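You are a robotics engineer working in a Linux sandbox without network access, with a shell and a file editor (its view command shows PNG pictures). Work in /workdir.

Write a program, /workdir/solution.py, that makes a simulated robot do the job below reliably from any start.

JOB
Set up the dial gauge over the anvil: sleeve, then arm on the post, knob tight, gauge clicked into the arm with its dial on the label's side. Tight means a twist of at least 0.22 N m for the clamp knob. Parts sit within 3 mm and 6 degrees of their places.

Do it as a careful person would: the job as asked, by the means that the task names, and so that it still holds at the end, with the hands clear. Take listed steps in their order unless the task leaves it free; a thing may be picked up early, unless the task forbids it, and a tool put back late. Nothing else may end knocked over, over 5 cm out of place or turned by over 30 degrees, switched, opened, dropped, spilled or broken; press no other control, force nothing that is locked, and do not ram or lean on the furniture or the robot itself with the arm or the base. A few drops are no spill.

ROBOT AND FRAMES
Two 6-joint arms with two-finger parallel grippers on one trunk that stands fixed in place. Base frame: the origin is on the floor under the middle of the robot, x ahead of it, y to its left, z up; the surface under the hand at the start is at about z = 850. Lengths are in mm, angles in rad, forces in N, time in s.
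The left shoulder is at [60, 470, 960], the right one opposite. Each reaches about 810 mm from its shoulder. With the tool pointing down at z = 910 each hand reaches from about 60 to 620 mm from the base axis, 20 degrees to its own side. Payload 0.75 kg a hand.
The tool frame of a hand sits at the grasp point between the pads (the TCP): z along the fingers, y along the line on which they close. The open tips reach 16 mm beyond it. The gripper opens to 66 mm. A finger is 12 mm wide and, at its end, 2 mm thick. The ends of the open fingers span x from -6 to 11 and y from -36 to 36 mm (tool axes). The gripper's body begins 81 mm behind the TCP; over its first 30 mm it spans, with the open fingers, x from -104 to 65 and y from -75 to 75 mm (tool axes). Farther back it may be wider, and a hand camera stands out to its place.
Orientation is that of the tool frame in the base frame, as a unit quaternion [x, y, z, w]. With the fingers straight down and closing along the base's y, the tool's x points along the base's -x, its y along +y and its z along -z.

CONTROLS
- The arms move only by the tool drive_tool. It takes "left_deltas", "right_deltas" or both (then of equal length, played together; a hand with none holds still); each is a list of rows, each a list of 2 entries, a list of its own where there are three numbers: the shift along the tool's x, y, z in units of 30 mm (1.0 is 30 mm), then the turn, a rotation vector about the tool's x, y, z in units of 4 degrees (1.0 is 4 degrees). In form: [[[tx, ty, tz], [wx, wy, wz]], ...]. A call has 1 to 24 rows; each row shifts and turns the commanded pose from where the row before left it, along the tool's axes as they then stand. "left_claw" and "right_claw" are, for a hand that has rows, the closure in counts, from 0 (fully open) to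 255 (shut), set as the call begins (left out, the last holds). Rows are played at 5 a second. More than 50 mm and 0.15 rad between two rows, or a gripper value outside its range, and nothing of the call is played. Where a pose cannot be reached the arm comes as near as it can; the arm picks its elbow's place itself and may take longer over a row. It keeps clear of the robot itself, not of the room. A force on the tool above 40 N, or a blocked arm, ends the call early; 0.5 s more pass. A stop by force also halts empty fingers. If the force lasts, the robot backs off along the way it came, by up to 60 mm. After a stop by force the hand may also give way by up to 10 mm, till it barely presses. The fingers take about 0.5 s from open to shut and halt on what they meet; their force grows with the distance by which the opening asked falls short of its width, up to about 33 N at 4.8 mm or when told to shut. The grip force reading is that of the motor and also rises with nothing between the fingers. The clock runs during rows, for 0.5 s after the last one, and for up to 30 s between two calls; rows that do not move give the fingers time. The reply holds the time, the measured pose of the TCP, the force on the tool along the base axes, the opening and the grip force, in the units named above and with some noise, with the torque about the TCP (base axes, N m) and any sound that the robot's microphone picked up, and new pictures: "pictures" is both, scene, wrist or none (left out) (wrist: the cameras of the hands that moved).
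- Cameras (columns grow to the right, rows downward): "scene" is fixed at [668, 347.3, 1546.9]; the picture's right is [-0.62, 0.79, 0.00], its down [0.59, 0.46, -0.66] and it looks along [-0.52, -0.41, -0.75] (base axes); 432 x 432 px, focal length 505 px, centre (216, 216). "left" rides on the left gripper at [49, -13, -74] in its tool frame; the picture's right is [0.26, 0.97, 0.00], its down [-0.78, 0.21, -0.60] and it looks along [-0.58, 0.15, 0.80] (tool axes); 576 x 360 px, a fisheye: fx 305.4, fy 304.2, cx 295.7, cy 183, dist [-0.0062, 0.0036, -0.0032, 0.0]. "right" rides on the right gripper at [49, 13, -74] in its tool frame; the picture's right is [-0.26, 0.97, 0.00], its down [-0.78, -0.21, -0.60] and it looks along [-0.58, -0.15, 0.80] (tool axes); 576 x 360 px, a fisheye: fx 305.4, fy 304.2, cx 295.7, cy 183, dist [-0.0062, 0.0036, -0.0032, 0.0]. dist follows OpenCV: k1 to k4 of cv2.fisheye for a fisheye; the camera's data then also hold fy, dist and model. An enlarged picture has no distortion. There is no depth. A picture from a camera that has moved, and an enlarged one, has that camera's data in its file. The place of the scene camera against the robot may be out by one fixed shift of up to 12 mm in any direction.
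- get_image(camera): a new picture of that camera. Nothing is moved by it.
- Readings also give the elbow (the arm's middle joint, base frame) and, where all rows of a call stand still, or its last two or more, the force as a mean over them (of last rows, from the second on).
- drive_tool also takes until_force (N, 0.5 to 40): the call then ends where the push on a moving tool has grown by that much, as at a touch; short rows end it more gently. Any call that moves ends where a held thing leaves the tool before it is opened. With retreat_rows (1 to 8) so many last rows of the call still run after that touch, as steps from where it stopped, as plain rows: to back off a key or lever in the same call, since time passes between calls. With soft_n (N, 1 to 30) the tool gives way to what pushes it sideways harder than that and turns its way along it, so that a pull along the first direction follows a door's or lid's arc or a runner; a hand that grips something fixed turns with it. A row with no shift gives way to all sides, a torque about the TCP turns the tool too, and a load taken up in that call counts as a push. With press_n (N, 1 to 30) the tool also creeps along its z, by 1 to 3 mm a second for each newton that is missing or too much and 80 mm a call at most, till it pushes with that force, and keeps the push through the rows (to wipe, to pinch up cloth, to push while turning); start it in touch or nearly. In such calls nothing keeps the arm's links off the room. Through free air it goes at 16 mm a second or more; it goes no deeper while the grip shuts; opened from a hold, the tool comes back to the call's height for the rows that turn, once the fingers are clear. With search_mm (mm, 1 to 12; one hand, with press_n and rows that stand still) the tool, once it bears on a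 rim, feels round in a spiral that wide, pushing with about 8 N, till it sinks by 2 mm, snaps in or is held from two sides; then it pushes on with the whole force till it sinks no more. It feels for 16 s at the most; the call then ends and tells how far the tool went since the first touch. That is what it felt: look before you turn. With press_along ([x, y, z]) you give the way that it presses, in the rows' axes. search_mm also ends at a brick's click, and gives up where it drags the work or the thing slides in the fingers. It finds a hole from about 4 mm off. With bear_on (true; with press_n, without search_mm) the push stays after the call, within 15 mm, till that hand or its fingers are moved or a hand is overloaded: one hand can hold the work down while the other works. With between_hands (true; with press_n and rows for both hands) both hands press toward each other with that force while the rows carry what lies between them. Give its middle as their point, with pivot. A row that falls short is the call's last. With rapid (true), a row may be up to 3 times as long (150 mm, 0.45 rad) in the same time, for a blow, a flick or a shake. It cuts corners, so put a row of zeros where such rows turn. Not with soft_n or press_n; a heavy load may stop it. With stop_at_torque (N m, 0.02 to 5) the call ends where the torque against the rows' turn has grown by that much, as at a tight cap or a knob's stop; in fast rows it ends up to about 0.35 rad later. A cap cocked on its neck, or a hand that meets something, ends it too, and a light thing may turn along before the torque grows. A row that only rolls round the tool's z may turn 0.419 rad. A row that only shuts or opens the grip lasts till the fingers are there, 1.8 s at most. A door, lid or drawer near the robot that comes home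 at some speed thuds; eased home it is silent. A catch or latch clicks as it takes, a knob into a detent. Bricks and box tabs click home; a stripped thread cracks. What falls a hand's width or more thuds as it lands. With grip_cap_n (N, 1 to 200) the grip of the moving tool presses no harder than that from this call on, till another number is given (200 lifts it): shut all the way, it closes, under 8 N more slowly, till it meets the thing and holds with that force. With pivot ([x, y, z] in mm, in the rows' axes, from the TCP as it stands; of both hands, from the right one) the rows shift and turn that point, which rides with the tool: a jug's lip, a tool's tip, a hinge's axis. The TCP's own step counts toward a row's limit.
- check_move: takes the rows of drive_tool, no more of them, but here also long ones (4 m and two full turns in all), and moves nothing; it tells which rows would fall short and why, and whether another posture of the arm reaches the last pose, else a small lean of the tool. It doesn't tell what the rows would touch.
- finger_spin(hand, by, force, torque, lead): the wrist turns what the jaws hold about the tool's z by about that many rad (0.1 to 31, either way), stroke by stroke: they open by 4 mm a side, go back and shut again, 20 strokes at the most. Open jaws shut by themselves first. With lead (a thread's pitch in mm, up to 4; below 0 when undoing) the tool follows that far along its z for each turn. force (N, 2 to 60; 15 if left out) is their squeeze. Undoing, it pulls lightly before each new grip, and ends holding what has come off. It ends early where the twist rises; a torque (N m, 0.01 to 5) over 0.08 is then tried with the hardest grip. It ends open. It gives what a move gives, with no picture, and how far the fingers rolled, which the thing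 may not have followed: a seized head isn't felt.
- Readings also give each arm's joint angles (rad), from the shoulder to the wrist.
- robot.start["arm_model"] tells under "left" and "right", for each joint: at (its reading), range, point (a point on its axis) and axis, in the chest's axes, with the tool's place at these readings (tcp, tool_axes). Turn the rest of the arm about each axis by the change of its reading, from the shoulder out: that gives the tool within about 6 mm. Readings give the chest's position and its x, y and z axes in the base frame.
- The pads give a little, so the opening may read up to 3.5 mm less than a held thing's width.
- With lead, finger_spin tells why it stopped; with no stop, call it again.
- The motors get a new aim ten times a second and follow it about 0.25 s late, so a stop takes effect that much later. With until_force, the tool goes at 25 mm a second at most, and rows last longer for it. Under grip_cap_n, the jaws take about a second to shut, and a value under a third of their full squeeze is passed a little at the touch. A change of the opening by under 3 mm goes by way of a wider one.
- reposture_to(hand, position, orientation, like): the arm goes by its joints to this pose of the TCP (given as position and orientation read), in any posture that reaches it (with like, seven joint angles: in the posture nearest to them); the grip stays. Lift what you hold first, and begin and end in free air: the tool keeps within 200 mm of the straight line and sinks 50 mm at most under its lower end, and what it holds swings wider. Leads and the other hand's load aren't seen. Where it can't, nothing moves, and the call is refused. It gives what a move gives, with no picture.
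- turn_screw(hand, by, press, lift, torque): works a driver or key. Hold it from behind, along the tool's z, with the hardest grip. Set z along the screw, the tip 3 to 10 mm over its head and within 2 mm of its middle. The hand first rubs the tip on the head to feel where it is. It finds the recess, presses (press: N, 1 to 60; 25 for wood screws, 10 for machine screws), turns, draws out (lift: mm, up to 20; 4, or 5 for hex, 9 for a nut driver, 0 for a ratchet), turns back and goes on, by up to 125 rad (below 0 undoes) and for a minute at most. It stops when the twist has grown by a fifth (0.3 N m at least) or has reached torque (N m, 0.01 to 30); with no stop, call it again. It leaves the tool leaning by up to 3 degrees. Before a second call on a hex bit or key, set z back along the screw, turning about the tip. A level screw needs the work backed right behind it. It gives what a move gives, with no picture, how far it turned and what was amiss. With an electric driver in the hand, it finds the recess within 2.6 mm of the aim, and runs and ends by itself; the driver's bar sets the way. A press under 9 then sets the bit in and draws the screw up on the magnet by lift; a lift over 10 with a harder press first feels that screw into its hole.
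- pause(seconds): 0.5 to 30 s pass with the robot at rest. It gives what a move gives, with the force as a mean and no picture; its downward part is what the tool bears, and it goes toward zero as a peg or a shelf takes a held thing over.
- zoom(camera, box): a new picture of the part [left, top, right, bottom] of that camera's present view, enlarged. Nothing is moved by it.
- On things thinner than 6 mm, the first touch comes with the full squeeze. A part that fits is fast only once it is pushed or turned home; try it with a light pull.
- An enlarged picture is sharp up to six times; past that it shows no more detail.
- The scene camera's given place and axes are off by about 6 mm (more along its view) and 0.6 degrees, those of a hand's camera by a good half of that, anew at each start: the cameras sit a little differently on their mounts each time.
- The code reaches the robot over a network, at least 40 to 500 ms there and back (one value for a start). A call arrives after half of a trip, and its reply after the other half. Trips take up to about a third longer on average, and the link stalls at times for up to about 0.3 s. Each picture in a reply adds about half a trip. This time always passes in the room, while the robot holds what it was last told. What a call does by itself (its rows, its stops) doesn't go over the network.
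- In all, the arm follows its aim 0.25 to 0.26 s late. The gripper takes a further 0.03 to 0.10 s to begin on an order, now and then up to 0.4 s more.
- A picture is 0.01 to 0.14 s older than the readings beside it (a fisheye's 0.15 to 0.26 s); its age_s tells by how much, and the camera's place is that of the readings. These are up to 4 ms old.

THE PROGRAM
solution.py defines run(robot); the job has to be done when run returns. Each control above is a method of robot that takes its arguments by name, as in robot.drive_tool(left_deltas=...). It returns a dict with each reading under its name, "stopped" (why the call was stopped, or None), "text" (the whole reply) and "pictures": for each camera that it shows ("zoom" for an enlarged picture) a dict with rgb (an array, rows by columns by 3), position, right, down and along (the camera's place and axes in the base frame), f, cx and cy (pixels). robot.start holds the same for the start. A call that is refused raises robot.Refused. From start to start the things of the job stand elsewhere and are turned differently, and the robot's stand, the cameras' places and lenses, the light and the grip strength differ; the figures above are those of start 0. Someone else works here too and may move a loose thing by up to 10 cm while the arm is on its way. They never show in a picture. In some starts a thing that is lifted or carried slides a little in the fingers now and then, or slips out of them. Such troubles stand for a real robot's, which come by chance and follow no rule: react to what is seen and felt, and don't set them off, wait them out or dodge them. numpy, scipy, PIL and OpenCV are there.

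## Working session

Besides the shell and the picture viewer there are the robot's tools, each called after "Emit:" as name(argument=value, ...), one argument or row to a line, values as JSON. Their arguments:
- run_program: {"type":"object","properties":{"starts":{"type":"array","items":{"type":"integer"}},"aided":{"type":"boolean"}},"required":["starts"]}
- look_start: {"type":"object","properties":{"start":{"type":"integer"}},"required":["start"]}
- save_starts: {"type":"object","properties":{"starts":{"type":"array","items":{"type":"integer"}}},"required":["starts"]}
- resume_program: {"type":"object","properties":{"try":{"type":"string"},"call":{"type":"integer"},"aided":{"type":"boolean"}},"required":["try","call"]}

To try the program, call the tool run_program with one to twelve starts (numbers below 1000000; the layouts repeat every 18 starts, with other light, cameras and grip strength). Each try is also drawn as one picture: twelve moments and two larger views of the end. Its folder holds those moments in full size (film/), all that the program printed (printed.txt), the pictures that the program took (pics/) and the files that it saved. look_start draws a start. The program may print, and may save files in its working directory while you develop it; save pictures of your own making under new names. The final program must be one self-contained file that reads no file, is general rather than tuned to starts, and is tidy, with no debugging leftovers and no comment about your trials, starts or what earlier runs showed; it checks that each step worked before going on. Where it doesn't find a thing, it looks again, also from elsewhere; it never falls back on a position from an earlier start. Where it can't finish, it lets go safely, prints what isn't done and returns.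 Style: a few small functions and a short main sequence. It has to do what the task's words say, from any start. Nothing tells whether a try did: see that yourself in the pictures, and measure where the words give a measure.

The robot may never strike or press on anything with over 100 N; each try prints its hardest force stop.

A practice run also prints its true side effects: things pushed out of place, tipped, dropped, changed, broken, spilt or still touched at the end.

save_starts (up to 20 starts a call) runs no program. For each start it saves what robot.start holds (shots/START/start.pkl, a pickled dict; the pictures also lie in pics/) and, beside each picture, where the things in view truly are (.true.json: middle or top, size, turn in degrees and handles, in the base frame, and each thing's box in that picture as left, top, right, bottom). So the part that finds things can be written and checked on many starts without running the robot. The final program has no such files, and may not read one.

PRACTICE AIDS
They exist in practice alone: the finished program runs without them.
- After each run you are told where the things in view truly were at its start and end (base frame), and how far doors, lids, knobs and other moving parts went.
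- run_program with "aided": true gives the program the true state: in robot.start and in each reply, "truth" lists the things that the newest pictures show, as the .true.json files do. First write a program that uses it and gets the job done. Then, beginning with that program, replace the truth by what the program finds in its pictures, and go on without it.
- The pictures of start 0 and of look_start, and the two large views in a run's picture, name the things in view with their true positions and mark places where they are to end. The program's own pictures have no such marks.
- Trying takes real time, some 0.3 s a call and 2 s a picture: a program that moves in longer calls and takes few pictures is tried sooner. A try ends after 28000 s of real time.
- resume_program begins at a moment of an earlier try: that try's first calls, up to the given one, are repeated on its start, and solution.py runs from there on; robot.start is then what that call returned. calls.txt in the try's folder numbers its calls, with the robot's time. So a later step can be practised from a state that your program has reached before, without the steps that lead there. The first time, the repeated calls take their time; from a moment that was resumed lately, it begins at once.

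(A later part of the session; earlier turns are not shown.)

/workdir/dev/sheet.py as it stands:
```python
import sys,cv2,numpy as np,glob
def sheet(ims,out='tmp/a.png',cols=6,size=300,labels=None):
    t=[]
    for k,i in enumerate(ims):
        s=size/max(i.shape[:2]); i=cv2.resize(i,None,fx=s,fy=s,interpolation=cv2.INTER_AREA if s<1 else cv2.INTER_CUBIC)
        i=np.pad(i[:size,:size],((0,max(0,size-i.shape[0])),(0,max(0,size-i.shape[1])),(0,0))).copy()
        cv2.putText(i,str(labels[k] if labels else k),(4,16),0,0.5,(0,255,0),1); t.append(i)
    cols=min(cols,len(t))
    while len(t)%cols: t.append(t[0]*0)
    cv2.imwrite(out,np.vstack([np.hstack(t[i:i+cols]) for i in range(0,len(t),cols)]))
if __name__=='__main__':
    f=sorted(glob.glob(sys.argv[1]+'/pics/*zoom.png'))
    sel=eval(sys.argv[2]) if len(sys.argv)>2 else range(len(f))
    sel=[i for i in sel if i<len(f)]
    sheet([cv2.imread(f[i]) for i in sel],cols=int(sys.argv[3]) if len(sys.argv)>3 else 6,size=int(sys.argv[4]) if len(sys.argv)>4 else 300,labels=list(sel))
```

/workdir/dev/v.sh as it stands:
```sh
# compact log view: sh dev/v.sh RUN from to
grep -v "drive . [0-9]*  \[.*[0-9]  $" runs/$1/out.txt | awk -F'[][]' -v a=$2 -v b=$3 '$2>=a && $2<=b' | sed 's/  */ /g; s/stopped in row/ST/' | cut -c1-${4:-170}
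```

Emit:
run_program(
  starts=[45,49,43,4,47,50,55,59,60,66,54,69],
  aided=true,
)

```text
start 45: the program ran to its end; ended at 762 s after 404 calls; force stops 0; side effects: none; picture: runs/032_start45/film.png
truly, at the start (base frame, mm): height sleeve middle [310.0, 141.0, 867.0], turned -173.0 degrees; gauge arm middle [450.0, 275.0, 859.0], turned 109.0 degrees; clamp knob middle [322.0, 68.0, 863.0], turned -80.0 degrees; dial gauge middle [365.0, -13.0, 860.0], turned -91.0 degrees; gauge rest middle [440.0, -70.0, 876.0], turned -90.0 degrees; gauge stand middle [455.0, 65.0, 902.0], turned -90.0 degrees; parts scale tare button middle [564.0, 195.0, 869.0], slid to -0.0 (shut 0.0, open 2.0); gap gauge middle [600.0, 398.0, 882.0], turned -82.0 degrees; gauge block middle [570.0, 470.0, 884.0], turned -90.0 degrees; granite surface plate middle [600.0, 430.0, 865.0], turned -90.0 degrees; gauge block middle [597.0, 470.0, 884.0], turned -87.0 degrees; parts scale middle [650.0, 250.0, 859.0], turned -90.0 degrees; lot card middle [585.0, 85.0, 851.0], turned -86.0 degrees; gauge block middle [624.0, 470.0, 884.0], turned -84.0 degrees; ink pad middle [650.0, -50.0, 858.0], turned -90.0 degrees; short shim middle [695.0, 414.0, 851.0], turned -93.0 degrees
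truly, at the end (base frame, mm): height sleeve middle [450.0, 111.0, 908.0], turned 175.0 degrees; gauge arm middle [456.0, 78.0, 934.0], turned -82.0 degrees; clamp knob middle [451.0, 111.0, 956.0], turned -67.0 degrees; dial gauge middle [461.0, 40.0, 953.0], turned -83.0 degrees; gauge block middle [570.0, 470.0, 884.0], turned -90.0 degrees; gap gauge middle [600.0, 398.0, 882.0], turned -82.0 degrees; gauge block middle [597.0, 470.0, 884.0], turned -87.0 degrees; gauge rest middle [440.0, -70.0, 876.0], turned -90.0 degrees; granite surface plate middle [600.0, 430.0, 865.0], turned -90.0 degrees; gauge stand middle [456.0, 74.0, 902.0], turned -82.0 degrees; parts scale tare button middle [564.0, 195.0, 869.0], slid to -0.0 (shut 0.0, open 2.0)
truly, parts that move: parts scale tare button slides from 0 (shut) to 2 (open) mm: -0 at the start, -0 to -0 on the way, -0 at the end
Trying again: the sleeve is not where it was.
Trying again: the sleeve slipped out of the left hand.
Done: sleeve on the post.
Done: arm on the post.
Done: knob on its stud.
Done: knob tight.
Done: gauge clicked into the arm.

start 49: the program ran to its end; ended at 881 s after 488 calls; force stops 0; side effects: none; picture: runs/032_start49/film.png
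truly, at the start (base frame, mm): height sleeve middle [342.0, -127.0, 867.0], turned 42.0 degrees; gauge arm middle [400.0, 247.0, 859.0], turned -129.0 degrees; clamp knob middle [393.0, 131.0, 863.0], turned 169.0 degrees; dial gauge middle [334.0, 6.0, 860.0], turned -153.0 degrees; gauge stand middle [455.0, -35.0, 902.0], turned -90.0 degrees; gauge rest middle [440.0, -170.0, 876.0], turned -90.0 degrees; parts scale tare button middle [564.0, 95.0, 869.0], slid to -0.0 (shut 0.0, open 2.0); gap gauge middle [600.0, 298.0, 882.0], turned -82.0 degrees; gauge block middle [570.0, 370.0, 884.0], turned -90.0 degrees; lot card middle [585.0, -15.0, 851.0], turned -86.0 degrees; granite surface plate middle [600.0, 330.0, 865.0], turned -90.0 degrees; gauge block middle [597.0, 370.0, 884.0], turned -87.0 degrees; parts scale middle [650.0, 150.0, 859.0], turned -90.0 degrees; gauge block middle [624.0, 370.0, 884.0], turned -84.0 degrees; ink pad middle [650.0, -150.0, 858.0], turned -90.0 degrees
truly, at the end (base frame, mm): height sleeve middle [447.0, 1.0, 907.0], turned -150.0 degrees; gauge arm middle [450.0, -33.0, 934.0], turned -85.0 degrees; clamp knob middle [447.0, 1.0, 956.0], turned 58.0 degrees; dial gauge middle [452.0, -71.0, 953.0], turned -85.0 degrees; gauge rest middle [440.0, -170.0, 876.0], turned -90.0 degrees; gauge block middle [570.0, 370.0, 884.0], turned -90.0 degrees; gauge block middle [597.0, 370.0, 884.0], turned -87.0 degrees; gap gauge middle [600.0, 298.0, 882.0], turned -82.0 degrees; granite surface plate middle [600.0, 330.0, 865.0], turned -90.0 degrees; gauge block middle [624.0, 370.0, 884.0], turned -84.0 degrees
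truly, parts that move: parts scale tare button slides from 0 (shut) to 2 (open) mm: -0 at the start, -0 to -0 on the way, -0 at the end
Trying again: the sleeve is not where it was.
Done: sleeve on the post.
Done: arm on the post.
Done: knob on its stud.
Done: knob tight.
Done: gauge clicked into the arm.

start 43: the program ran to its end; ended at 717 s after 342 calls; force stops 0; side effects: none; picture: runs/032_start43/film.png
truly, at the start (base frame, mm): height sleeve middle [354.0, 181.0, 867.0], turned -174.0 degrees; gauge arm middle [297.0, 1.0, 859.0], turned 87.0 degrees; clamp knob middle [284.0, -133.0, 863.0], turned 158.0 degrees; dial gauge middle [266.0, 93.0, 860.0], turned 108.0 degrees; gauge rest middle [402.0, -134.0, 876.0], turned -114.0 degrees; gauge stand middle [405.0, 15.0, 902.0], turned -90.0 degrees; parts scale tare button middle [514.0, 145.0, 869.0], slid to -0.0 (shut 0.0, open 2.0); lot card middle [535.0, 35.0, 851.0], turned -86.0 degrees; ink pad middle [600.0, -100.0, 858.0], turned -90.0 degrees; parts scale middle [600.0, 200.0, 859.0], turned -90.0 degrees; gap gauge middle [550.0, 348.0, 882.0], turned -82.0 degrees; granite surface plate middle [550.0, 380.0, 865.0], turned -90.0 degrees
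truly, at the end (base frame, mm): height sleeve middle [402.0, 55.0, 908.0], turned 135.0 degrees; gauge arm middle [404.0, 22.0, 934.0], turned -87.0 degrees; clamp knob middle [402.0, 55.0, 956.0], turned -154.0 degrees; dial gauge middle [406.0, -17.0, 952.0], turned -89.0 degrees; gauge block middle [520.0, 420.0, 884.0], turned -90.0 degrees; gauge rest middle [402.0, -134.0, 876.0], turned -114.0 degrees; gauge block middle [547.0, 420.0, 884.0], turned -87.0 degrees; gap gauge middle [550.0, 348.0, 882.0], turned -82.0 degrees; granite surface plate middle [550.0, 380.0, 865.0], turned -90.0 degrees; gauge block middle [574.0, 420.0, 884.0], turned -84.0 degrees; parts scale tare button middle [514.0, 145.0, 869.0], slid to -0.0 (shut 0.0, open 2.0)
truly, parts that move: parts scale tare button slides from 0 (shut) to 2 (open) mm: -0 at the start, -0 to -0 on the way, -0 at the end
Done: sleeve on the post.
Done: arm on the post.
Done: knob on its stud.
Done: knob tight.
Done: gauge clicked into the arm.

start 4: the program ran to its end; ended at 832 s after 437 calls; force stops 0; side effects: none; picture: runs/032_start4/film.png
truly, at the start (base frame, mm): height sleeve middle [244.0, 59.0, 867.0], turned 91.0 degrees; gauge arm middle [327.0, -90.0, 859.0], turned -93.0 degrees; clamp knob middle [274.0, -74.0, 863.0], turned -169.0 degrees; dial gauge middle [348.0, 19.0, 860.0], turned 93.0 degrees; gauge rest middle [390.0, -220.0, 876.0], turned -90.0 degrees; gauge stand middle [405.0, -85.0, 902.0], turned -90.0 degrees; parts scale tare button middle [514.0, 45.0, 869.0], slid to -0.0 (shut 0.0, open 2.0); lot card middle [535.0, -65.0, 851.0], turned -86.0 degrees; ink pad middle [600.0, -200.0, 858.0], turned -90.0 degrees; gap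 gauge middle [550.0, 248.0, 882.0], turned -82.0 degrees; parts scale middle [600.0, 100.0, 859.0], turned -90.0 degrees; gauge block middle [520.0, 320.0, 884.0], turned -90.0 degrees; granite surface plate middle [550.0, 280.0, 865.0], turned -90.0 degrees; gauge block middle [547.0, 320.0, 884.0], turned -87.0 degrees; gauge block middle [574.0, 320.0, 884.0], turned -84.0 degrees; sponge middle [700.0, -70.0, 866.0]
truly, at the end (base frame, mm): height sleeve middle [407.0, -44.0, 907.0], turned -7.0 degrees; gauge arm middle [403.0, -77.0, 934.0], turned -96.0 degrees; clamp knob middle [407.0, -44.0, 956.0], turned 36.0 degrees; dial gauge middle [398.0, -115.0, 954.0], turned -95.0 degrees; gauge rest middle [390.0, -220.0, 876.0], turned -90.0 degrees; gauge block middle [547.0, 320.0, 884.0], turned -87.0 degrees; gap gauge middle [550.0, 248.0, 882.0], turned -82.0 degrees; granite surface plate middle [550.0, 280.0, 865.0], turned -90.0 degrees; gauge block middle [574.0, 320.0, 884.0], turned -84.0 degrees; gauge stand middle [404.0, -82.0, 902.0], turned -93.0 degrees
truly, parts that move: parts scale tare button slides from 0 (shut) to 2 (open) mm: -0 at the start, -0 to -0 on the way, -0 at the end
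Trying again: the sleeve slipped out of the right hand.
Done: sleeve on the post.
Done: arm on the post.
Done: knob on its stud.
Done: knob tight.
Done: gauge clicked into the arm.

start 47: the program ran to its end; ended at 1003 s after 470 calls; force stops 0; side effects: none; picture: runs/032_start47/film.png
truly, at the start (base frame, mm): height sleeve middle [427.0, 196.0, 867.0], turned 167.0 degrees; gauge arm middle [268.0, -18.0, 859.0], turned 88.0 degrees; clamp knob middle [319.0, -136.0, 863.0], turned 53.0 degrees; dial gauge middle [374.0, 37.0, 860.0], turned -102.0 degrees; gauge stand middle [405.0, -85.0, 902.0], turned -90.0 degrees; gauge rest middle [390.0, -220.0, 876.0], turned -90.0 degrees; parts scale tare button middle [514.0, 45.0, 869.0], slid to -0.0 (shut 0.0, open 2.0); lot card middle [535.0, -65.0, 851.0], turned -86.0 degrees; gap gauge middle [550.0, 248.0, 882.0], turned -82.0 degrees; gauge block middle [520.0, 320.0, 884.0], turned -90.0 degrees; ink pad middle [600.0, -200.0, 858.0], turned -90.0 degrees; granite surface plate middle [550.0, 280.0, 865.0], turned -90.0 degrees; parts scale middle [600.0, 100.0, 859.0], turned -90.0 degrees; gauge block middle [547.0, 320.0, 884.0], turned -87.0 degrees; gauge block middle [574.0, 320.0, 884.0], turned -84.0 degrees
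truly, at the end (base frame, mm): height sleeve middle [403.0, -37.0, 908.0], turned 152.0 degrees; gauge arm middle [402.0, -71.0, 934.0], turned -91.0 degrees; clamp knob middle [402.0, -38.0, 956.0], turned 14.0 degrees; dial gauge middle [401.0, -110.0, 953.0], turned -90.0 degrees; gauge rest middle [390.0, -220.0, 876.0], turned -90.0 degrees; gauge block middle [520.0, 320.0, 884.0], turned -90.0 degrees; gauge block middle [547.0, 320.0, 884.0], turned -87.0 degrees; gauge stand middle [403.0, -76.0, 902.0], turned -89.0 degrees; gap gauge middle [550.0, 248.0, 882.0], turned -82.0 degrees; granite surface plate middle [550.0, 280.0, 865.0], turned -90.0 degrees; gauge block middle [574.0, 320.0, 884.0], turned -84.0 degrees
truly, parts that move: parts scale tare button slides from 0 (shut) to 2 (open) mm: -0 at the start, -0 to -0 on the way, -0 at the end
Trying again: the stand is not where it was.
Trying again: the sleeve slipped out of the right hand.
Done: sleeve on the post.
Done: arm on the post.
Done: knob on its stud.
Done: knob tight.
Done: gauge clicked into the arm.

start 50: the program ran to its end; ended at 853 s after 452 calls; force stops 0; side effects: none; picture: runs/032_start50/film.png
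truly, at the start (base frame, mm): height sleeve middle [281.0, -139.0, 867.0], turned -2.0 degrees; gauge arm middle [274.0, -48.0, 859.0], turned -176.0 degrees; clamp knob middle [354.0, 111.0, 863.0], turned 106.0 degrees; dial gauge middle [513.0, -107.0, 860.0], turned -45.0 degrees; gauge rest middle [353.0, -174.0, 876.0], turned -84.0 degrees; gauge stand middle [405.0, -35.0, 902.0], turned -90.0 degrees; parts scale tare button middle [514.0, 95.0, 869.0], slid to -0.0 (shut 0.0, open 2.0); lot card middle [535.0, -15.0, 851.0], turned -86.0 degrees; gap gauge middle [550.0, 298.0, 882.0], turned -82.0 degrees; parts scale middle [600.0, 150.0, 859.0], turned -90.0 degrees; ink pad middle [611.0, -148.0, 858.0], turned -87.0 degrees; granite surface plate middle [550.0, 330.0, 865.0], turned -90.0 degrees; gauge block middle [574.0, 370.0, 884.0], turned -84.0 degrees
truly, at the end (base frame, mm): height sleeve middle [401.0, 11.0, 907.0], turned 157.0 degrees; gauge arm middle [403.0, -22.0, 934.0], turned -86.0 degrees; clamp knob middle [400.0, 11.0, 956.0], turned -45.0 degrees; dial gauge middle [405.0, -60.0, 954.0], turned -83.0 degrees; gauge rest middle [355.0, -176.0, 876.0], turned -83.0 degrees; gap gauge middle [550.0, 298.0, 882.0], turned -82.0 degrees; granite surface plate middle [550.0, 330.0, 865.0], turned -90.0 degrees; gauge block middle [574.0, 370.0, 884.0], turned -84.0 degrees
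truly, parts that move: parts scale tare button slides from 0 (shut) to 2 (open) mm: -0 at the start, -0 to -0 on the way, -0 at the end
Done: sleeve on the post.
Done: arm on the post.
Done: knob on its stud.
Done: knob tight.
Done: gauge clicked into the arm.

start 55: the program ran to its end; ended at 941 s after 453 calls; force stops 0; side effects: none; picture: runs/032_start55/film.png
truly, at the start (base frame, mm): height sleeve middle [421.0, 126.0, 867.0], turned -27.0 degrees; gauge arm middle [326.0, -88.0, 859.0], turned 55.0 degrees; clamp knob middle [289.0, -174.0, 863.0], turned -8.0 degrees; dial gauge middle [449.0, -22.0, 860.0], turned -104.0 degrees; gauge stand middle [455.0, -135.0, 902.0], turned -90.0 degrees; gauge rest middle [440.0, -270.0, 876.0], turned -90.0 degrees; lot card middle [585.0, -115.0, 851.0], turned -86.0 degrees; parts scale tare button middle [564.0, -5.0, 869.0], slid to -0.0 (shut 0.0, open 2.0); gauge block middle [570.0, 270.0, 884.0], turned -90.0 degrees; gap gauge middle [600.0, 198.0, 882.0], turned -82.0 degrees; ink pad middle [650.0, -250.0, 858.0], turned -90.0 degrees; granite surface plate middle [600.0, 230.0, 865.0], turned -90.0 degrees; gauge block middle [597.0, 270.0, 884.0], turned -87.0 degrees; gauge block middle [624.0, 270.0, 884.0], turned -84.0 degrees; parts scale middle [650.0, 50.0, 859.0], turned -90.0 degrees
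truly, at the end (base frame, mm): height sleeve middle [456.0, -97.0, 907.0], turned -10.0 degrees; gauge arm middle [454.0, -130.0, 934.0], turned -92.0 degrees; clamp knob middle [455.0, -97.0, 956.0], turned -83.0 degrees; dial gauge middle [452.0, -169.0, 953.0], turned -91.0 degrees; gauge rest middle [440.0, -270.0, 876.0], turned -90.0 degrees; gauge stand middle [455.0, -135.0, 902.0], turned -90.0 degrees; gauge block middle [570.0, 270.0, 884.0], turned -90.0 degrees; gauge block middle [597.0, 270.0, 884.0], turned -87.0 degrees
truly, parts that move: parts scale tare button slides from 0 (shut) to 2 (open) mm: -0 at the start, -0 to -0 on the way, -0 at the end
Done: sleeve on the post.
Done: arm on the post.
Trying again: the knob slipped out of the right hand.
Done: knob on its stud.
Done: knob tight.
Done: gauge clicked into the arm.

start 59: the program ran to its end; ended at 820 s after 265 calls; force stops 0; side effects: none; picture: runs/032_start59/film.png
truly, at the start (base frame, mm): height sleeve middle [363.0, 151.0, 867.0], turned 100.0 degrees; gauge arm middle [303.0, 33.0, 859.0], turned -72.0 degrees; clamp knob middle [421.0, 159.0, 863.0], turned 174.0 degrees; dial gauge middle [242.0, -93.0, 860.0], turned 98.0 degrees; gauge rest middle [390.0, -120.0, 876.0], turned -90.0 degrees; gauge stand middle [405.0, 15.0, 902.0], turned -90.0 degrees; parts scale tare button middle [514.0, 145.0, 869.0], slid to -0.0 (shut 0.0, open 2.0); lot card middle [535.0, 35.0, 851.0], turned -86.0 degrees; gap gauge middle [550.0, 348.0, 882.0], turned -82.0 degrees; parts scale middle [600.0, 200.0, 859.0], turned -90.0 degrees; gauge block middle [520.0, 420.0, 884.0], turned -90.0 degrees; granite surface plate middle [550.0, 380.0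, 865.0], turned -90.0 degrees; ink pad middle [600.0, -100.0, 858.0], turned -90.0 degrees; gauge block middle [547.0, 420.0, 884.0], turned -87.0 degrees; gauge block middle [574.0, 420.0, 884.0], turned -84.0 degrees; short shim middle [645.0, 364.0, 851.0], turned -93.0 degrees
truly, at the end (base frame, mm): height sleeve middle [406.0, 52.0, 907.0], turned 48.0 degrees; gauge arm middle [405.0, 19.0, 933.0], turned -90.0 degrees; clamp knob middle [259.0, -6.0, 867.0], turned 88.0 degrees; dial gauge middle [242.0, -93.0, 860.0], turned 98.0 degrees; gauge rest middle [390.0, -120.0, 876.0], turned -90.0 degrees; gauge block middle [520.0, 420.0, 884.0], turned -90.0 degrees; gap gauge middle [550.0, 348.0, 882.0], turned -82.0 degrees; gauge block middle [547.0, 420.0, 884.0], turned -87.0 degrees; granite surface plate middle [550.0, 380.0, 865.0], turned -90.0 degrees; gauge block middle [574.0, 420.0, 884.0], turned -84.0 degrees; parts scale tare button middle [514.0, 145.0, 869.0], slid to -0.0 (shut 0.0, open 2.0)
truly, parts that move: parts scale tare button slides from 0 (shut) to 2 (open) mm: -0 at the start, -0 to -0 on the way, -0 at the end
Done: sleeve on the post.
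Done: arm on the post.
Trying again: the knob slipped out of the left hand.
Trying again: the knob is not where it was.
Trying again: the knob is not where it was.
Trying again: the knob is not where it was.
Trying again: the knob is not where it was.
Trying again: the knob is not where it was.
Trying again: the knob is not where it was.
Trying again: the knob is not where it was.
Giving up, too many mishaps. Not done: knob on its stud, knob tight, gauge clicked into the arm.

start 60: the program ran to its end; ended at 1313 s after 515 calls; force stops 0; side effects: gauge block was pushed out of place; gauge block is still touched; picture: runs/032_start60/film.png
truly, at the start (base frame, mm): height sleeve middle [302.0, 0.0, 867.0], turned 97.0 degrees; gauge arm middle [365.0, 232.0, 859.0], turned -106.0 degrees; clamp knob middle [308.0, -56.0, 863.0], turned -112.0 degrees; dial gauge middle [492.0, -29.0, 860.0], turned -33.0 degrees; gauge rest middle [440.0, -20.0, 876.0], turned -90.0 degrees; gauge stand middle [455.0, 115.0, 902.0], turned -90.0 degrees; parts scale tare button middle [564.0, 245.0, 869.0], slid to -0.0 (shut 0.0, open 2.0); lot card middle [585.0, 135.0, 851.0], turned -86.0 degrees; parts scale middle [650.0, 300.0, 859.0], turned -90.0 degrees; gap gauge middle [600.0, 448.0, 882.0], turned -82.0 degrees; granite surface plate middle [600.0, 480.0, 865.0], turned -90.0 degrees; ink pad middle [650.0, 0.0, 858.0], turned -90.0 degrees; gauge block middle [624.0, 520.0, 884.0], turned -84.0 degrees
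truly, at the end (base frame, mm): height sleeve middle [454.0, 154.0, 907.0], turned 44.0 degrees; gauge arm middle [453.0, 121.0, 934.0], turned -91.0 degrees; clamp knob middle [454.0, 154.0, 956.0], turned -35.0 degrees; dial gauge middle [492.0, -32.0, 860.0], turned -31.0 degrees; gauge rest middle [228.0, 33.0, 929.0], turned -132.0 degrees; gauge stand middle [454.0, 116.0, 902.0], turned -89.0 degrees; lot card middle [585.0, 135.0, 851.0], turned -86.0 degrees; ink pad middle [650.0, 0.0, 858.0], turned -90.0 degrees; parts scale tare button middle [564.0, 245.0, 869.0], slid to -0.0 (shut 0.0, open 2.0); gap gauge middle [600.0, 448.0, 882.0], turned -82.0 degrees; granite surface plate middle [600.0, 480.0, 865.0], turned -90.0 degrees
truly, parts that move: parts scale tare button slides from 0 (shut) to 2 (open) mm: -0 at the start, -0 to -0 on the way, -0 at the end
Done: sleeve on the post.
Trying again: the arm is not where it was.
Done: arm on the post.
Done: knob on its stud.
Done: knob tight.
Trying again: the gauge is not seen in the right hand.
Trying again: the gauge is not seen in the right hand.
Trying again: the gauge is not seen in the right hand.
Trying again: the gauge is not seen in the right hand.
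Trying again: the gauge is not seen in the right hand.
Trying again: the gauge is not seen in the right hand.
Trying again: the gauge is not seen in the right hand.
Trying again: the gauge is not seen in the right hand.
Giving up, too many mishaps. Not done: gauge clicked into the arm.
The right hand stays where it is: the gauge is not seen in the right hand.

start 66: the program ran to its end; ended at 1226 s after 529 calls; force stops 0; side effects: none; picture: runs/032_start66/film.png
truly, at the start (base frame, mm): height sleeve middle [280.0, 14.0, 867.0], turned 97.0 degrees; gauge arm middle [413.0, 104.0, 859.0], turned -55.0 degrees; clamp knob middle [286.0, -152.0, 863.0], turned -132.0 degrees; dial gauge middle [441.0, -178.0, 860.0], turned -24.0 degrees; gauge stand middle [405.0, -35.0, 902.0], turned -90.0 degrees; gauge rest middle [390.0, -170.0, 876.0], turned -90.0 degrees; parts scale tare button middle [514.0, 95.0, 869.0], slid to -0.0 (shut 0.0, open 2.0); lot card middle [535.0, -15.0, 851.0], turned -86.0 degrees; parts scale middle [600.0, 150.0, 859.0], turned -90.0 degrees; gap gauge middle [550.0, 298.0, 882.0], turned -82.0 degrees; ink pad middle [600.0, -150.0, 858.0], turned -90.0 degrees; granite surface plate middle [550.0, 330.0, 865.0], turned -90.0 degrees
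truly, at the end (base frame, mm): height sleeve middle [396.0, 17.0, 908.0], turned 130.0 degrees; gauge arm middle [402.0, -16.0, 934.0], turned -79.0 degrees; clamp knob middle [395.0, 17.0, 956.0], turned -131.0 degrees; dial gauge middle [409.0, -54.0, 953.0], turned -80.0 degrees; gauge rest middle [381.0, -180.0, 876.0], turned -104.0 degrees; gap gauge middle [550.0, 298.0, 882.0], turned -82.0 degrees; granite surface plate middle [550.0, 330.0, 865.0], turned -90.0 degrees
truly, parts that move: parts scale tare button slides from 0 (shut) to 2 (open) mm: -0 at the start, -0 to -0 on the way, -0 at the end
Trying again: the stand is not where it was.
Done: sleeve on the post.
Done: arm on the post.
Trying again: the knob is not where it was.
Done: knob on its stud.
Done: knob tight.
Trying again: the gauge slipped out of the right hand.
Done: gauge clicked into the arm.

start 54: the program ran to its end; ended at 1103 s after 520 calls; force stops 0; side effects: none; picture: runs/032_start54/film.png
truly, at the start (base frame, mm): height sleeve middle [428.0, 208.0, 867.0], turned 160.0 degrees; gauge arm middle [261.0, -9.0, 859.0], turned 92.0 degrees; clamp knob middle [412.0, 142.0, 863.0], turned -37.0 degrees; dial gauge middle [317.0, -16.0, 865.0], turned -33.0 degrees; gauge rest middle [390.0, -120.0, 876.0], turned -90.0 degrees; gauge stand middle [405.0, 15.0, 902.0], turned -90.0 degrees; parts scale tare button middle [514.0, 145.0, 869.0], slid to -0.0 (shut 0.0, open 2.0); gap gauge middle [550.0, 348.0, 882.0], turned -82.0 degrees; gauge block middle [520.0, 420.0, 884.0], turned -90.0 degrees; granite surface plate middle [550.0, 380.0, 865.0], turned -90.0 degrees; gauge block middle [547.0, 420.0, 884.0], turned -87.0 degrees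; lot card middle [535.0, 35.0, 851.0], turned -86.0 degrees; gauge block middle [574.0, 420.0, 884.0], turned -84.0 degrees; parts scale middle [600.0, 200.0, 859.0], turned -90.0 degrees; ink pad middle [600.0, -100.0, 858.0], turned -90.0 degrees; short shim middle [645.0, 364.0, 851.0], turned -93.0 degrees
truly, at the end (base frame, mm): height sleeve middle [398.0, 57.0, 907.0], turned 168.0 degrees; gauge arm middle [399.0, 24.0, 934.0], turned -89.0 degrees; clamp knob middle [399.0, 58.0, 956.0], turned 57.0 degrees; dial gauge middle [399.0, -14.0, 954.0], turned -88.0 degrees; gauge block middle [520.0, 420.0, 884.0], turned -90.0 degrees; gauge rest middle [393.0, -121.0, 876.0], turned -90.0 degrees; gauge block middle [547.0, 420.0, 884.0], turned -87.0 degrees; gap gauge middle [550.0, 348.0, 882.0], turned -82.0 degrees; granite surface plate middle [550.0, 380.0, 865.0], turned -90.0 degrees; gauge block middle [574.0, 420.0, 884.0], turned -84.0 degrees; parts scale tare button middle [514.0, 145.0, 869.0], slid to -0.0 (shut 0.0, open 2.0); gauge stand middle [401.0, 20.0, 902.0], turned -86.0 degrees
truly, parts that move: parts scale tare button slides from 0 (shut) to 2 (open) mm: -0 at the start, -0 to -0 on the way, -0 at the end
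Done: sleeve on the post.
Trying again: the arm slipped out of the left hand.
Trying again: the arm slipped out of the left hand.
Done: arm on the post.
Done: knob on its stud.
Done: knob tight.
Trying again: the gauge slipped out of the right hand.
Trying again: the gauge slipped out of the right hand.
Done: gauge clicked into the arm.

start 69: the program ran to its end; ended at 751 s after 384 calls; force stops 0; side effects: none; picture: runs/032_start69/film.png
truly, at the start (base frame, mm): height sleeve middle [371.0, 63.0, 867.0], turned -141.0 degrees; gauge arm middle [348.0, 270.0, 859.0], turned -124.0 degrees; clamp knob middle [453.0, 228.0, 863.0], turned 146.0 degrees; dial gauge middle [352.0, -59.0, 860.0], turned 58.0 degrees; gauge stand middle [455.0, 115.0, 902.0], turned -90.0 degrees; parts scale tare button middle [564.0, 245.0, 869.0], slid to -0.0 (shut 0.0, open 2.0); gap gauge middle [600.0, 448.0, 882.0], turned -82.0 degrees; gauge block middle [570.0, 520.0, 884.0], turned -90.0 degrees; granite surface plate middle [600.0, 480.0, 865.0], turned -90.0 degrees; gauge block middle [597.0, 520.0, 884.0], turned -87.0 degrees; parts scale middle [650.0, 300.0, 859.0], turned -90.0 degrees; lot card middle [585.0, 135.0, 851.0], turned -86.0 degrees; gauge block middle [624.0, 520.0, 884.0], turned -84.0 degrees; gauge rest middle [440.0, -20.0, 876.0], turned -90.0 degrees; short shim middle [695.0, 464.0, 851.0], turned -93.0 degrees
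truly, at the end (base frame, mm): height sleeve middle [456.0, 152.0, 907.0], turned 43.0 degrees; gauge arm middle [454.0, 119.0, 934.0], turned -93.0 degrees; clamp knob middle [455.0, 152.0, 956.0], turned -129.0 degrees; dial gauge middle [451.0, 80.0, 954.0], turned -89.0 degrees; gauge block middle [570.0, 520.0, 884.0], turned -90.0 degrees; gauge stand middle [455.0, 114.0, 902.0], turned -90.0 degrees; gap gauge middle [600.0, 448.0, 882.0], turned -82.0 degrees; parts scale tare button middle [564.0, 245.0, 869.0], slid to -0.0 (shut 0.0, open 2.0); gauge block middle [597.0, 520.0, 884.0], turned -87.0 degrees; granite surface plate middle [600.0, 480.0, 865.0], turned -90.0 degrees; gauge block middle [624.0, 520.0, 884.0], turned -84.0 degrees
truly, parts that move: parts scale tare button slides from 0 (shut) to 2 (open) mm: -0 at the start, -0 to -0 on the way, -0 at the end
Trying again: the sleeve is not where it was.
Trying again: the sleeve slipped out of the left hand.
Done: sleeve on the post.
Done: arm on the post.
Done: knob on its stud.
Done: knob tight.
Done: gauge clicked into the arm.
```

```bash
cd /workdir; grep -n "FORCED" runs/032_start59/out.txt; sh dev/v.sh 032_start59 95 200 | head -70
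```

```text
186:[118] FORCED DROP knob
[95] see l arm 0.76 455 [-0.0 0.0 0.1 0.0 -0.0 -0.0] 
[95] see l stand 0.71 180 [-0.6 -0.1 0.0 0.1 -0.1 -0.1] 
[95] miss 0.2 up 1.0 ang 0.2
[96] drive l 12 {'press_n': 4} [401.3 54.5 958.9] err [-1.9 -0.5 -5.9] F [ 5.3 -5.4 3.7] tq -0.02 w 31.3 
[96] miss 1.3 up 15.1 ang 0.9
[97] drive l 8 {'press_n': 8, 'search_mm': 3} [399.8 55.7 944.6] err [-0.0 0.0 0.0] F [0.1 0.2 1.8] tq 0.02 w 31.3 ST 8 (left hand): it sank and bears again, or is held f
[97] miss 2.3 up 0.8 ang 2.2
[98] see l arm 0.79 401 [ 0.1 -0.2 0.0 1.4 -0.0 0.2] 
[98] see l stand 0.55 243 [-0.8 -0.1 0.4 0.2 -0.2 -0.2] 
[98] miss 2.0 up 0.2 ang 1.4
[98] RELEASE left
[101] INSPECT left arm
[104] see l stand 0.89 322 [-2.6 -0.0 -0.5 -0.3 -2.0 0.6] 
[104] see l arm 0.87 463 [ 4.6 -5.0 0.6 3.4 1.6 -0.2] 
[104] seated True [-0.6 0.1 1.3 -0.2 3.0 -0.0] true [405.0, 19.0, 933.0] yaw -90.0 tilt 3
[104] FIT_PART knob
[104] checkpoint fit_partknob
[104] NEXT_MOVE knob
[104] knob left -1 open 49 at [410.3 160.5 850.0] tool z [ 0.0 0.0 -1.0] -> stand [402.6 56.6 951.0] [ 0.0 0.0 -1.0] cpu 121
[104] PICK
[108] see l stand out of view
[108] see l knob 0.81 114 [ 9.7 4.1 -0.4 0.7 0.2 -0.4] 
[108] see l knob 0.81 118 [ 0.4 -1.3 -0.6 1.1 0.3 -0.0] 
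[112] see l knob 0.78 106 [-0.3 -0.4 -0.2 0.2 0.1 -0.1] 
[118] see l knob 0.81 102 [-1.7 -0.0 0.1 0.1 -0.3 -0.2] 
[118] FORCED DROP knob
[121] drive l 4 [ 412.9 170.5 1013.3] err [-2.7 1.9 0.6] F [ 1.8 -1.2 -1.4] tq 0.11 w 66.0 heard: thud
[123] TROUBLE fit_part the knob slipped out of the left hand
[123] BACK_OFF
[127] see l stand 0.84 581 [12.3 6.5 0.9 -0.4 -0.6 -0.7] 
[127] scan l knob 0.64 [392.3 150.1 861.3] [ 65.5 -44.8 95.3] hint [392.3 150.1] 8s
[127] FIT_PART knob
[127] NEXT_MOVE knob
[127] knob left -26 open 49 at [392.3 149.9 860.3] tool z [ 0.1 -0.3 -0.9] -> None [260.0 0.0 860.3] [-0.3 0.0 -0.9] cpu 147
[127] PICK
[130] see l stand 0.81 383 [-7.8 -4.8 0.3 0.1 -0.5 -0.1] 
[130] see l knob 0.50 194 [-1.9 2.4 3.6 -0.8 -0.7 -0.5] 
[130] see l knob 0.51 192 [-1.4 1.0 3.9 -0.6 -1.0 0.2] 
[135] see l knob 0.40 224 [ 0.1 0.3 -2.2 -1.8 -0.9 -0.8] 
[141] see l knob 0.54 206 [ 1.8 -1.7 -2.9 0.8 0.1 -0.0] 
[141] PUT_DOWN left
[144] see l knob 0.55 199 [ 0.8 -0.8 1.2 5.5 0.4 -1.7] 
[144] see l stand out of view
[147] drive l 8 {'press_n': 3} [246.9 -1.3 876.6] err [ 5.2 -2.5 -5.2] F [ 0.9 -2.1 2.7] tq 0.03 w 32.3 
[147] RELEASE left
[148] drive l 6 {'until_force': 0.8} [246.4 0.1 875.3] err [-0.0 -0.0 0.0] F [ 0.2 -0.4 0.1] tq 0.01 w 32.3 ST 3 (left hand): the force on the tool changed by as much as 
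[151] NEXT_MOVE knob
[151] knob left -6 open 49 at [260.0 -0.0 860.3] tool z [ 0.7 -0.0 -0.7] -> None [260.0 -40.0 851.5] [-0.0 -0.3 -1.0] cpu 160
[151] PICK
[155] see l stand 0.76 648 [-12.1 -2.4 1.6 2.7 4.1 -0.5] 
[155] see l knob 0.33 79 [ 6.8 -8.8 2.8 0.2 0.1 -2.7] REJECTED
[155] TROUBLE pick the knob is not where it was
[155] TROUBLE fit_part the knob is not where it was
[155] BACK_OFF
[163] see r stand 0.80 1206 [ 3.8 4.1 -0.8 0.7 -1.1 -0.5] 
[163] scan r knob 0.70 [269.7 -9.5 867.0] [ -0.2 -87.8 -2.0] hint [269.7 -9.5] 8s
[163] FIT_PART knob
[163] NEXT_MOVE knob
[163] knob left -8 open 49 at [269.1 -9.2 865.7] tool z [ 0.7 -0.0 -0.7] -> None [260.0 -40.0 851.5] [-0.0 -0.6 -0.8] cpu 185
[163] PICK
[168] see l stand 0.77 697 [-1.8 0.1 3.9 0.2 1.1 0.8] 
[168] see l knob 0.43 131 [ 2.6 2.6 -1.4 0.1 0.8 -2.1] 
[168] see l knob 0.44 131 [ 1.9 -1.3 -1.5 1.2 1.4 -0.1] 
[168] see l gauge 0.74 34 [ -1.7 -14.9 -11.8 -0.0 0.1 0.6] 
[173] see l knob 0.31 127 [ 1.0 -0.2 -0.9 0.2 0.3 -0.3] REJECTED
[173] TROUBLE pick the knob is not where it was
[173] TROUBLE fit_part the knob is not where it was
[173] BACK_OFF
[181] see r stand 0.82 1208 [-1.4 -0.8 -0.8 -0.1 -0.2 -0.1] 
[181] scan r knob 0.69 [270.2 -9.3 866.7] [ 0.2 -87.8 -1.9] hint [270.2 -9.3] 8s
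```

```bash
cd /workdir && grep -n "scan . gauge\|gauge.* open \|TROUBLE\|FIT_PART\|FORCED" runs/032_start60/out.txt | cut -c1-200 | head -50; cat dev/tr.py; cat dev/ovs.py
```

```text
16:[10]   scan l gauge 0.50 - hint [506.5  -7.2] 58s
18:[10]   scan r gauge 0.42 - hint [506.5  -7.2] 53s
25:[15]   scan l gauge 0.31 - hint [506.5  -7.2] 21s
30:[18]   scan l gauge 0.40 - hint [506.5  -7.2] 26s
36:[23]   scan r gauge 0.50 - hint [505.1  -8.1] 15s
42:[28]   scan l gauge 0.50 - hint [505.8  -7.0] 15s
46:[31]   scan l gauge 0.51 - hint [505.2  -6.6] 12s
50:[34]   scan l gauge 0.38 - hint [505.2  -6.6] 15s
56:[39]   scan r gauge 0.43 - hint [505.2  -6.6] 12s
62:[44]   scan l gauge 0.51 - hint [506.3  -6.7] 11s
68:[49]   scan r gauge 0.39 - hint [506.3  -6.7] 11s
74:[54]   scan l gauge 0.39 - hint [506.3  -6.7] 14s
78:[57]   scan l gauge 0.39 - hint [506.3  -6.7] 10s
84:[62]   scan r gauge 0.45 - hint [506.3  -6.7] 13s
85:[62] FIT_PART sleeve
153:[107]   scan r gauge 0.50 - hint [504.8  -8.2] 16s
159:[112]   scan l gauge 0.50 - hint [506.2  -6.9] 11s
163:[115]   scan l gauge 0.51 - hint [505.0  -6.4] 13s
167:[118]   scan l gauge 0.39 - hint [505.0  -6.4] 10s
173:[123]   scan r gauge 0.43 - hint [505.0  -6.4] 9s
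179:[128]   scan l gauge 0.51 - hint [506.6  -7.1] 11s
185:[133]   scan r gauge 0.50 - hint [495.0 -16.3] 13s
191:[138]   scan l gauge 0.38 - hint [495.0 -16.3] 11s
195:[141]   scan l gauge 0.39 - hint [495.0 -16.3] 8s
201:[146]   scan r gauge 0.41 - hint [495.0 -16.3] 12s
206:[149]   scan r gauge 0.50 - hint [504.4  -9.4] 16s
212:[154]   scan l gauge 0.50 - hint [505.9  -6.7] 12s
216:[157]   scan l gauge 0.51 - hint [505.0  -6.4] 11s
220:[160]   scan l gauge 0.40 - hint [505.0  -6.4] 10s
226:[165]   scan r gauge 0.43 - hint [505.0  -6.4] 11s
232:[170]   scan l gauge 0.50 - hint [505.9  -6.1] 10s
238:[175]   scan r gauge 0.50 - hint [498.5 -12.1] 13s
244:[180]   scan l gauge 0.39 - hint [498.5 -12.1] 14s
248:[183]   scan l gauge 0.39 - hint [498.5 -12.1] 13s
254:[188]   scan r gauge 0.41 - hint [498.5 -12.1] 11s
255:[188] FIT_PART arm
266:[193] TROUBLE pick the arm is not where it was
267:[193] TROUBLE fit_part the arm is not where it was
276:[199]   scan l gauge 0.40 - hint [498.5 -12.1] 11s
282:[204]   scan r gauge 0.50 - hint [505.4  -8.1] 17s
288:[209]   scan l gauge 0.56 [507.7  -7.7 856.4] [ 121.5   10.6 -119.9] hint [507.7  -7.7] 11s
289:[209] FIT_PART arm
345:[243] FIT_PART knob
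601:[462] FIT_PART gauge
604:[462]   gauge right -38 open 66.0 at [507.8  -8.0 860.0] tool z [ 0.5  0.1 -0.9] -> None [285.0   0.0 860.0] [ 0.4 -0.3 -0.9] cpu 467
631:[478] TROUBLE pick the gauge is not seen in the right hand
632:[478] TROUBLE fit_part the gauge is not seen in the right hand
646:[482] TROUBLE put_down the gauge is not seen in the right hand
647:[482] TROUBLE set_aside the gauge is not seen in the right hand
662:[487] TROUBLE put_down the gauge is not seen in the right hand
import sys,glob; sys.path.insert(0,'/workdir/dev')
from rig0 import load
L=load(glob.glob('/workdir/runs/'+sys.argv[1]+'*')[0]+'/log.pkl')
for i in eval(sys.argv[2]):
    n,k,r=L[i]; print(i,n,[(t['name'][-6:],t['centre'],t['yaw'],t['tilt']) for t in r.get('truth',[]) if any(w in t['name'] for w in sys.argv[3].split(','))])
import sys,glob,cv2; sys.path.insert(0,'/workdir/dev')
from sheet import sheet
f=sorted(glob.glob(glob.glob('/workdir/runs/'+sys.argv[1]+'*')[0]+'/ov/*.jpg')); n=[int(x.split('/')[-1][:-4]) for x in f]
sel=eval(sys.argv[2]) if len(sys.argv)>2 else n
k=[i for i,x in enumerate(n) if x in sel]
sheet([cv2.imread(f[i]) for i in k],out='/workdir/tmp/a.png',cols=int(sys.argv[3]) if len(sys.argv)>3 else 4,size=int(sys.argv[4]) if len(sys.argv)>4 else 450,labels=[n[i] for i in k])
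```

```bash
cd /workdir && python3 dev/ovs.py 032_start60 '[23,28,31,44,107,204,209,466,467,468,469,470,471,472,473,474,475,476,477,478]' 4 400; sh dev/v.sh 032_start60 462 480
```

```text
[462] see l stand 0.74 777 [-2.1 0.6 -0.0 -0.0 -0.7 -1.1] 
[462] see l stand 0.82 299 [ 0.1 -0.1 -0.8 -0.1 0.1 0.5] 
[462] see l arm 0.82 393 [ 0.6 0.6 0.5 -0.1 0.1 -0.9] 
[462] see l knob 0.85 127 [ 1.2 -1.8 0.3 0.0 0.3 2.9] 
[462] see l knob 0.85 127 [ 2.0 6.2 0.4 0.0 0.2 -14.1] 
[462] see l knob 0.84 127 [ 2.7 -9.6 0.3 0.1 0.3 19.8] 
[462] see l knob 0.71 124 [-0.3 -1.4 -4.9 -0.0 -0.0 3.4] 
[462] see l knob 0.70 124 [ 0.4 6.5 -4.8 -0.1 -0.0 -13.3] 
[462] see l knob 0.70 125 [ 1.2 -8.8 -4.8 -0.0 0.0 19.4] 
[462] miss 0.8 up 0.3 ang 3.1
[462] FIT_PART gauge
[462] checkpoint fit_partgauge
[462] NEXT_MOVE gauge
[462] gauge right -38 open 66.0 at [507.8 -8.0 860.0] tool z [ 0.5 0.1 -0.9] -> None [285.0 0.0 860.0] [ 0.4 -0.3 -0.9] cpu 467
[462] PICK
[468] see r stand 0.81 50 [ 1.7 -2.3 -0.8 0.2 -0.0 0.2] 
[468] see r gauge 0.68 337 [-4.9 0.7 2.3 0.2 -1.7 1.0] 
[468] see r gauge 0.69 337 [-2.3 -0.1 2.3 0.1 -1.9 0.2] 
[468] see r rest 0.64 299 [-0.6 2.0 0.1 -0.9 1.4 -0.3] 
[473] see r gauge 0.65 333 [ 0.6 0.7 0.2 -0.3 0.0 0.4] 
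[478] see r gauge 0.09 310 [-2.1 5.2 -1.6 0.3 5.1 1.6] REJECTED
[478] see r gauge 0.10 289 [ 8.0 0.3 -3.0 -3.1 -1.4 -0.6] REJECTED
[478] see r gauge 0.09 312 [-1.5 5.8 1.7 0.2 -0.8 -0.1] REJECTED
[478] see r gauge 0.10 373 [-9.7 -5.9 -2.6 -1.2 1.8 2.3] REJECTED
[478] see r gauge 0.11 374 [-4.3 5.1 0.4 0.9 0.3 0.5] REJECTED
[478] see r gauge 0.10 411 [-5.8 0.3 -0.8 2.6 -0.2 -0.3] REJECTED
[478] see r gauge 0.17 394 [-6.0 4.3 -1.8 1.4 3.7 -0.6] REJECTED
[478] TROUBLE pick the gauge is not seen in the right hand
[478] TROUBLE fit_part the gauge is not seen in the right hand
[478] BACK_OFF
[479] SET_ASIDE right
[479] PUT_DOWN right
```

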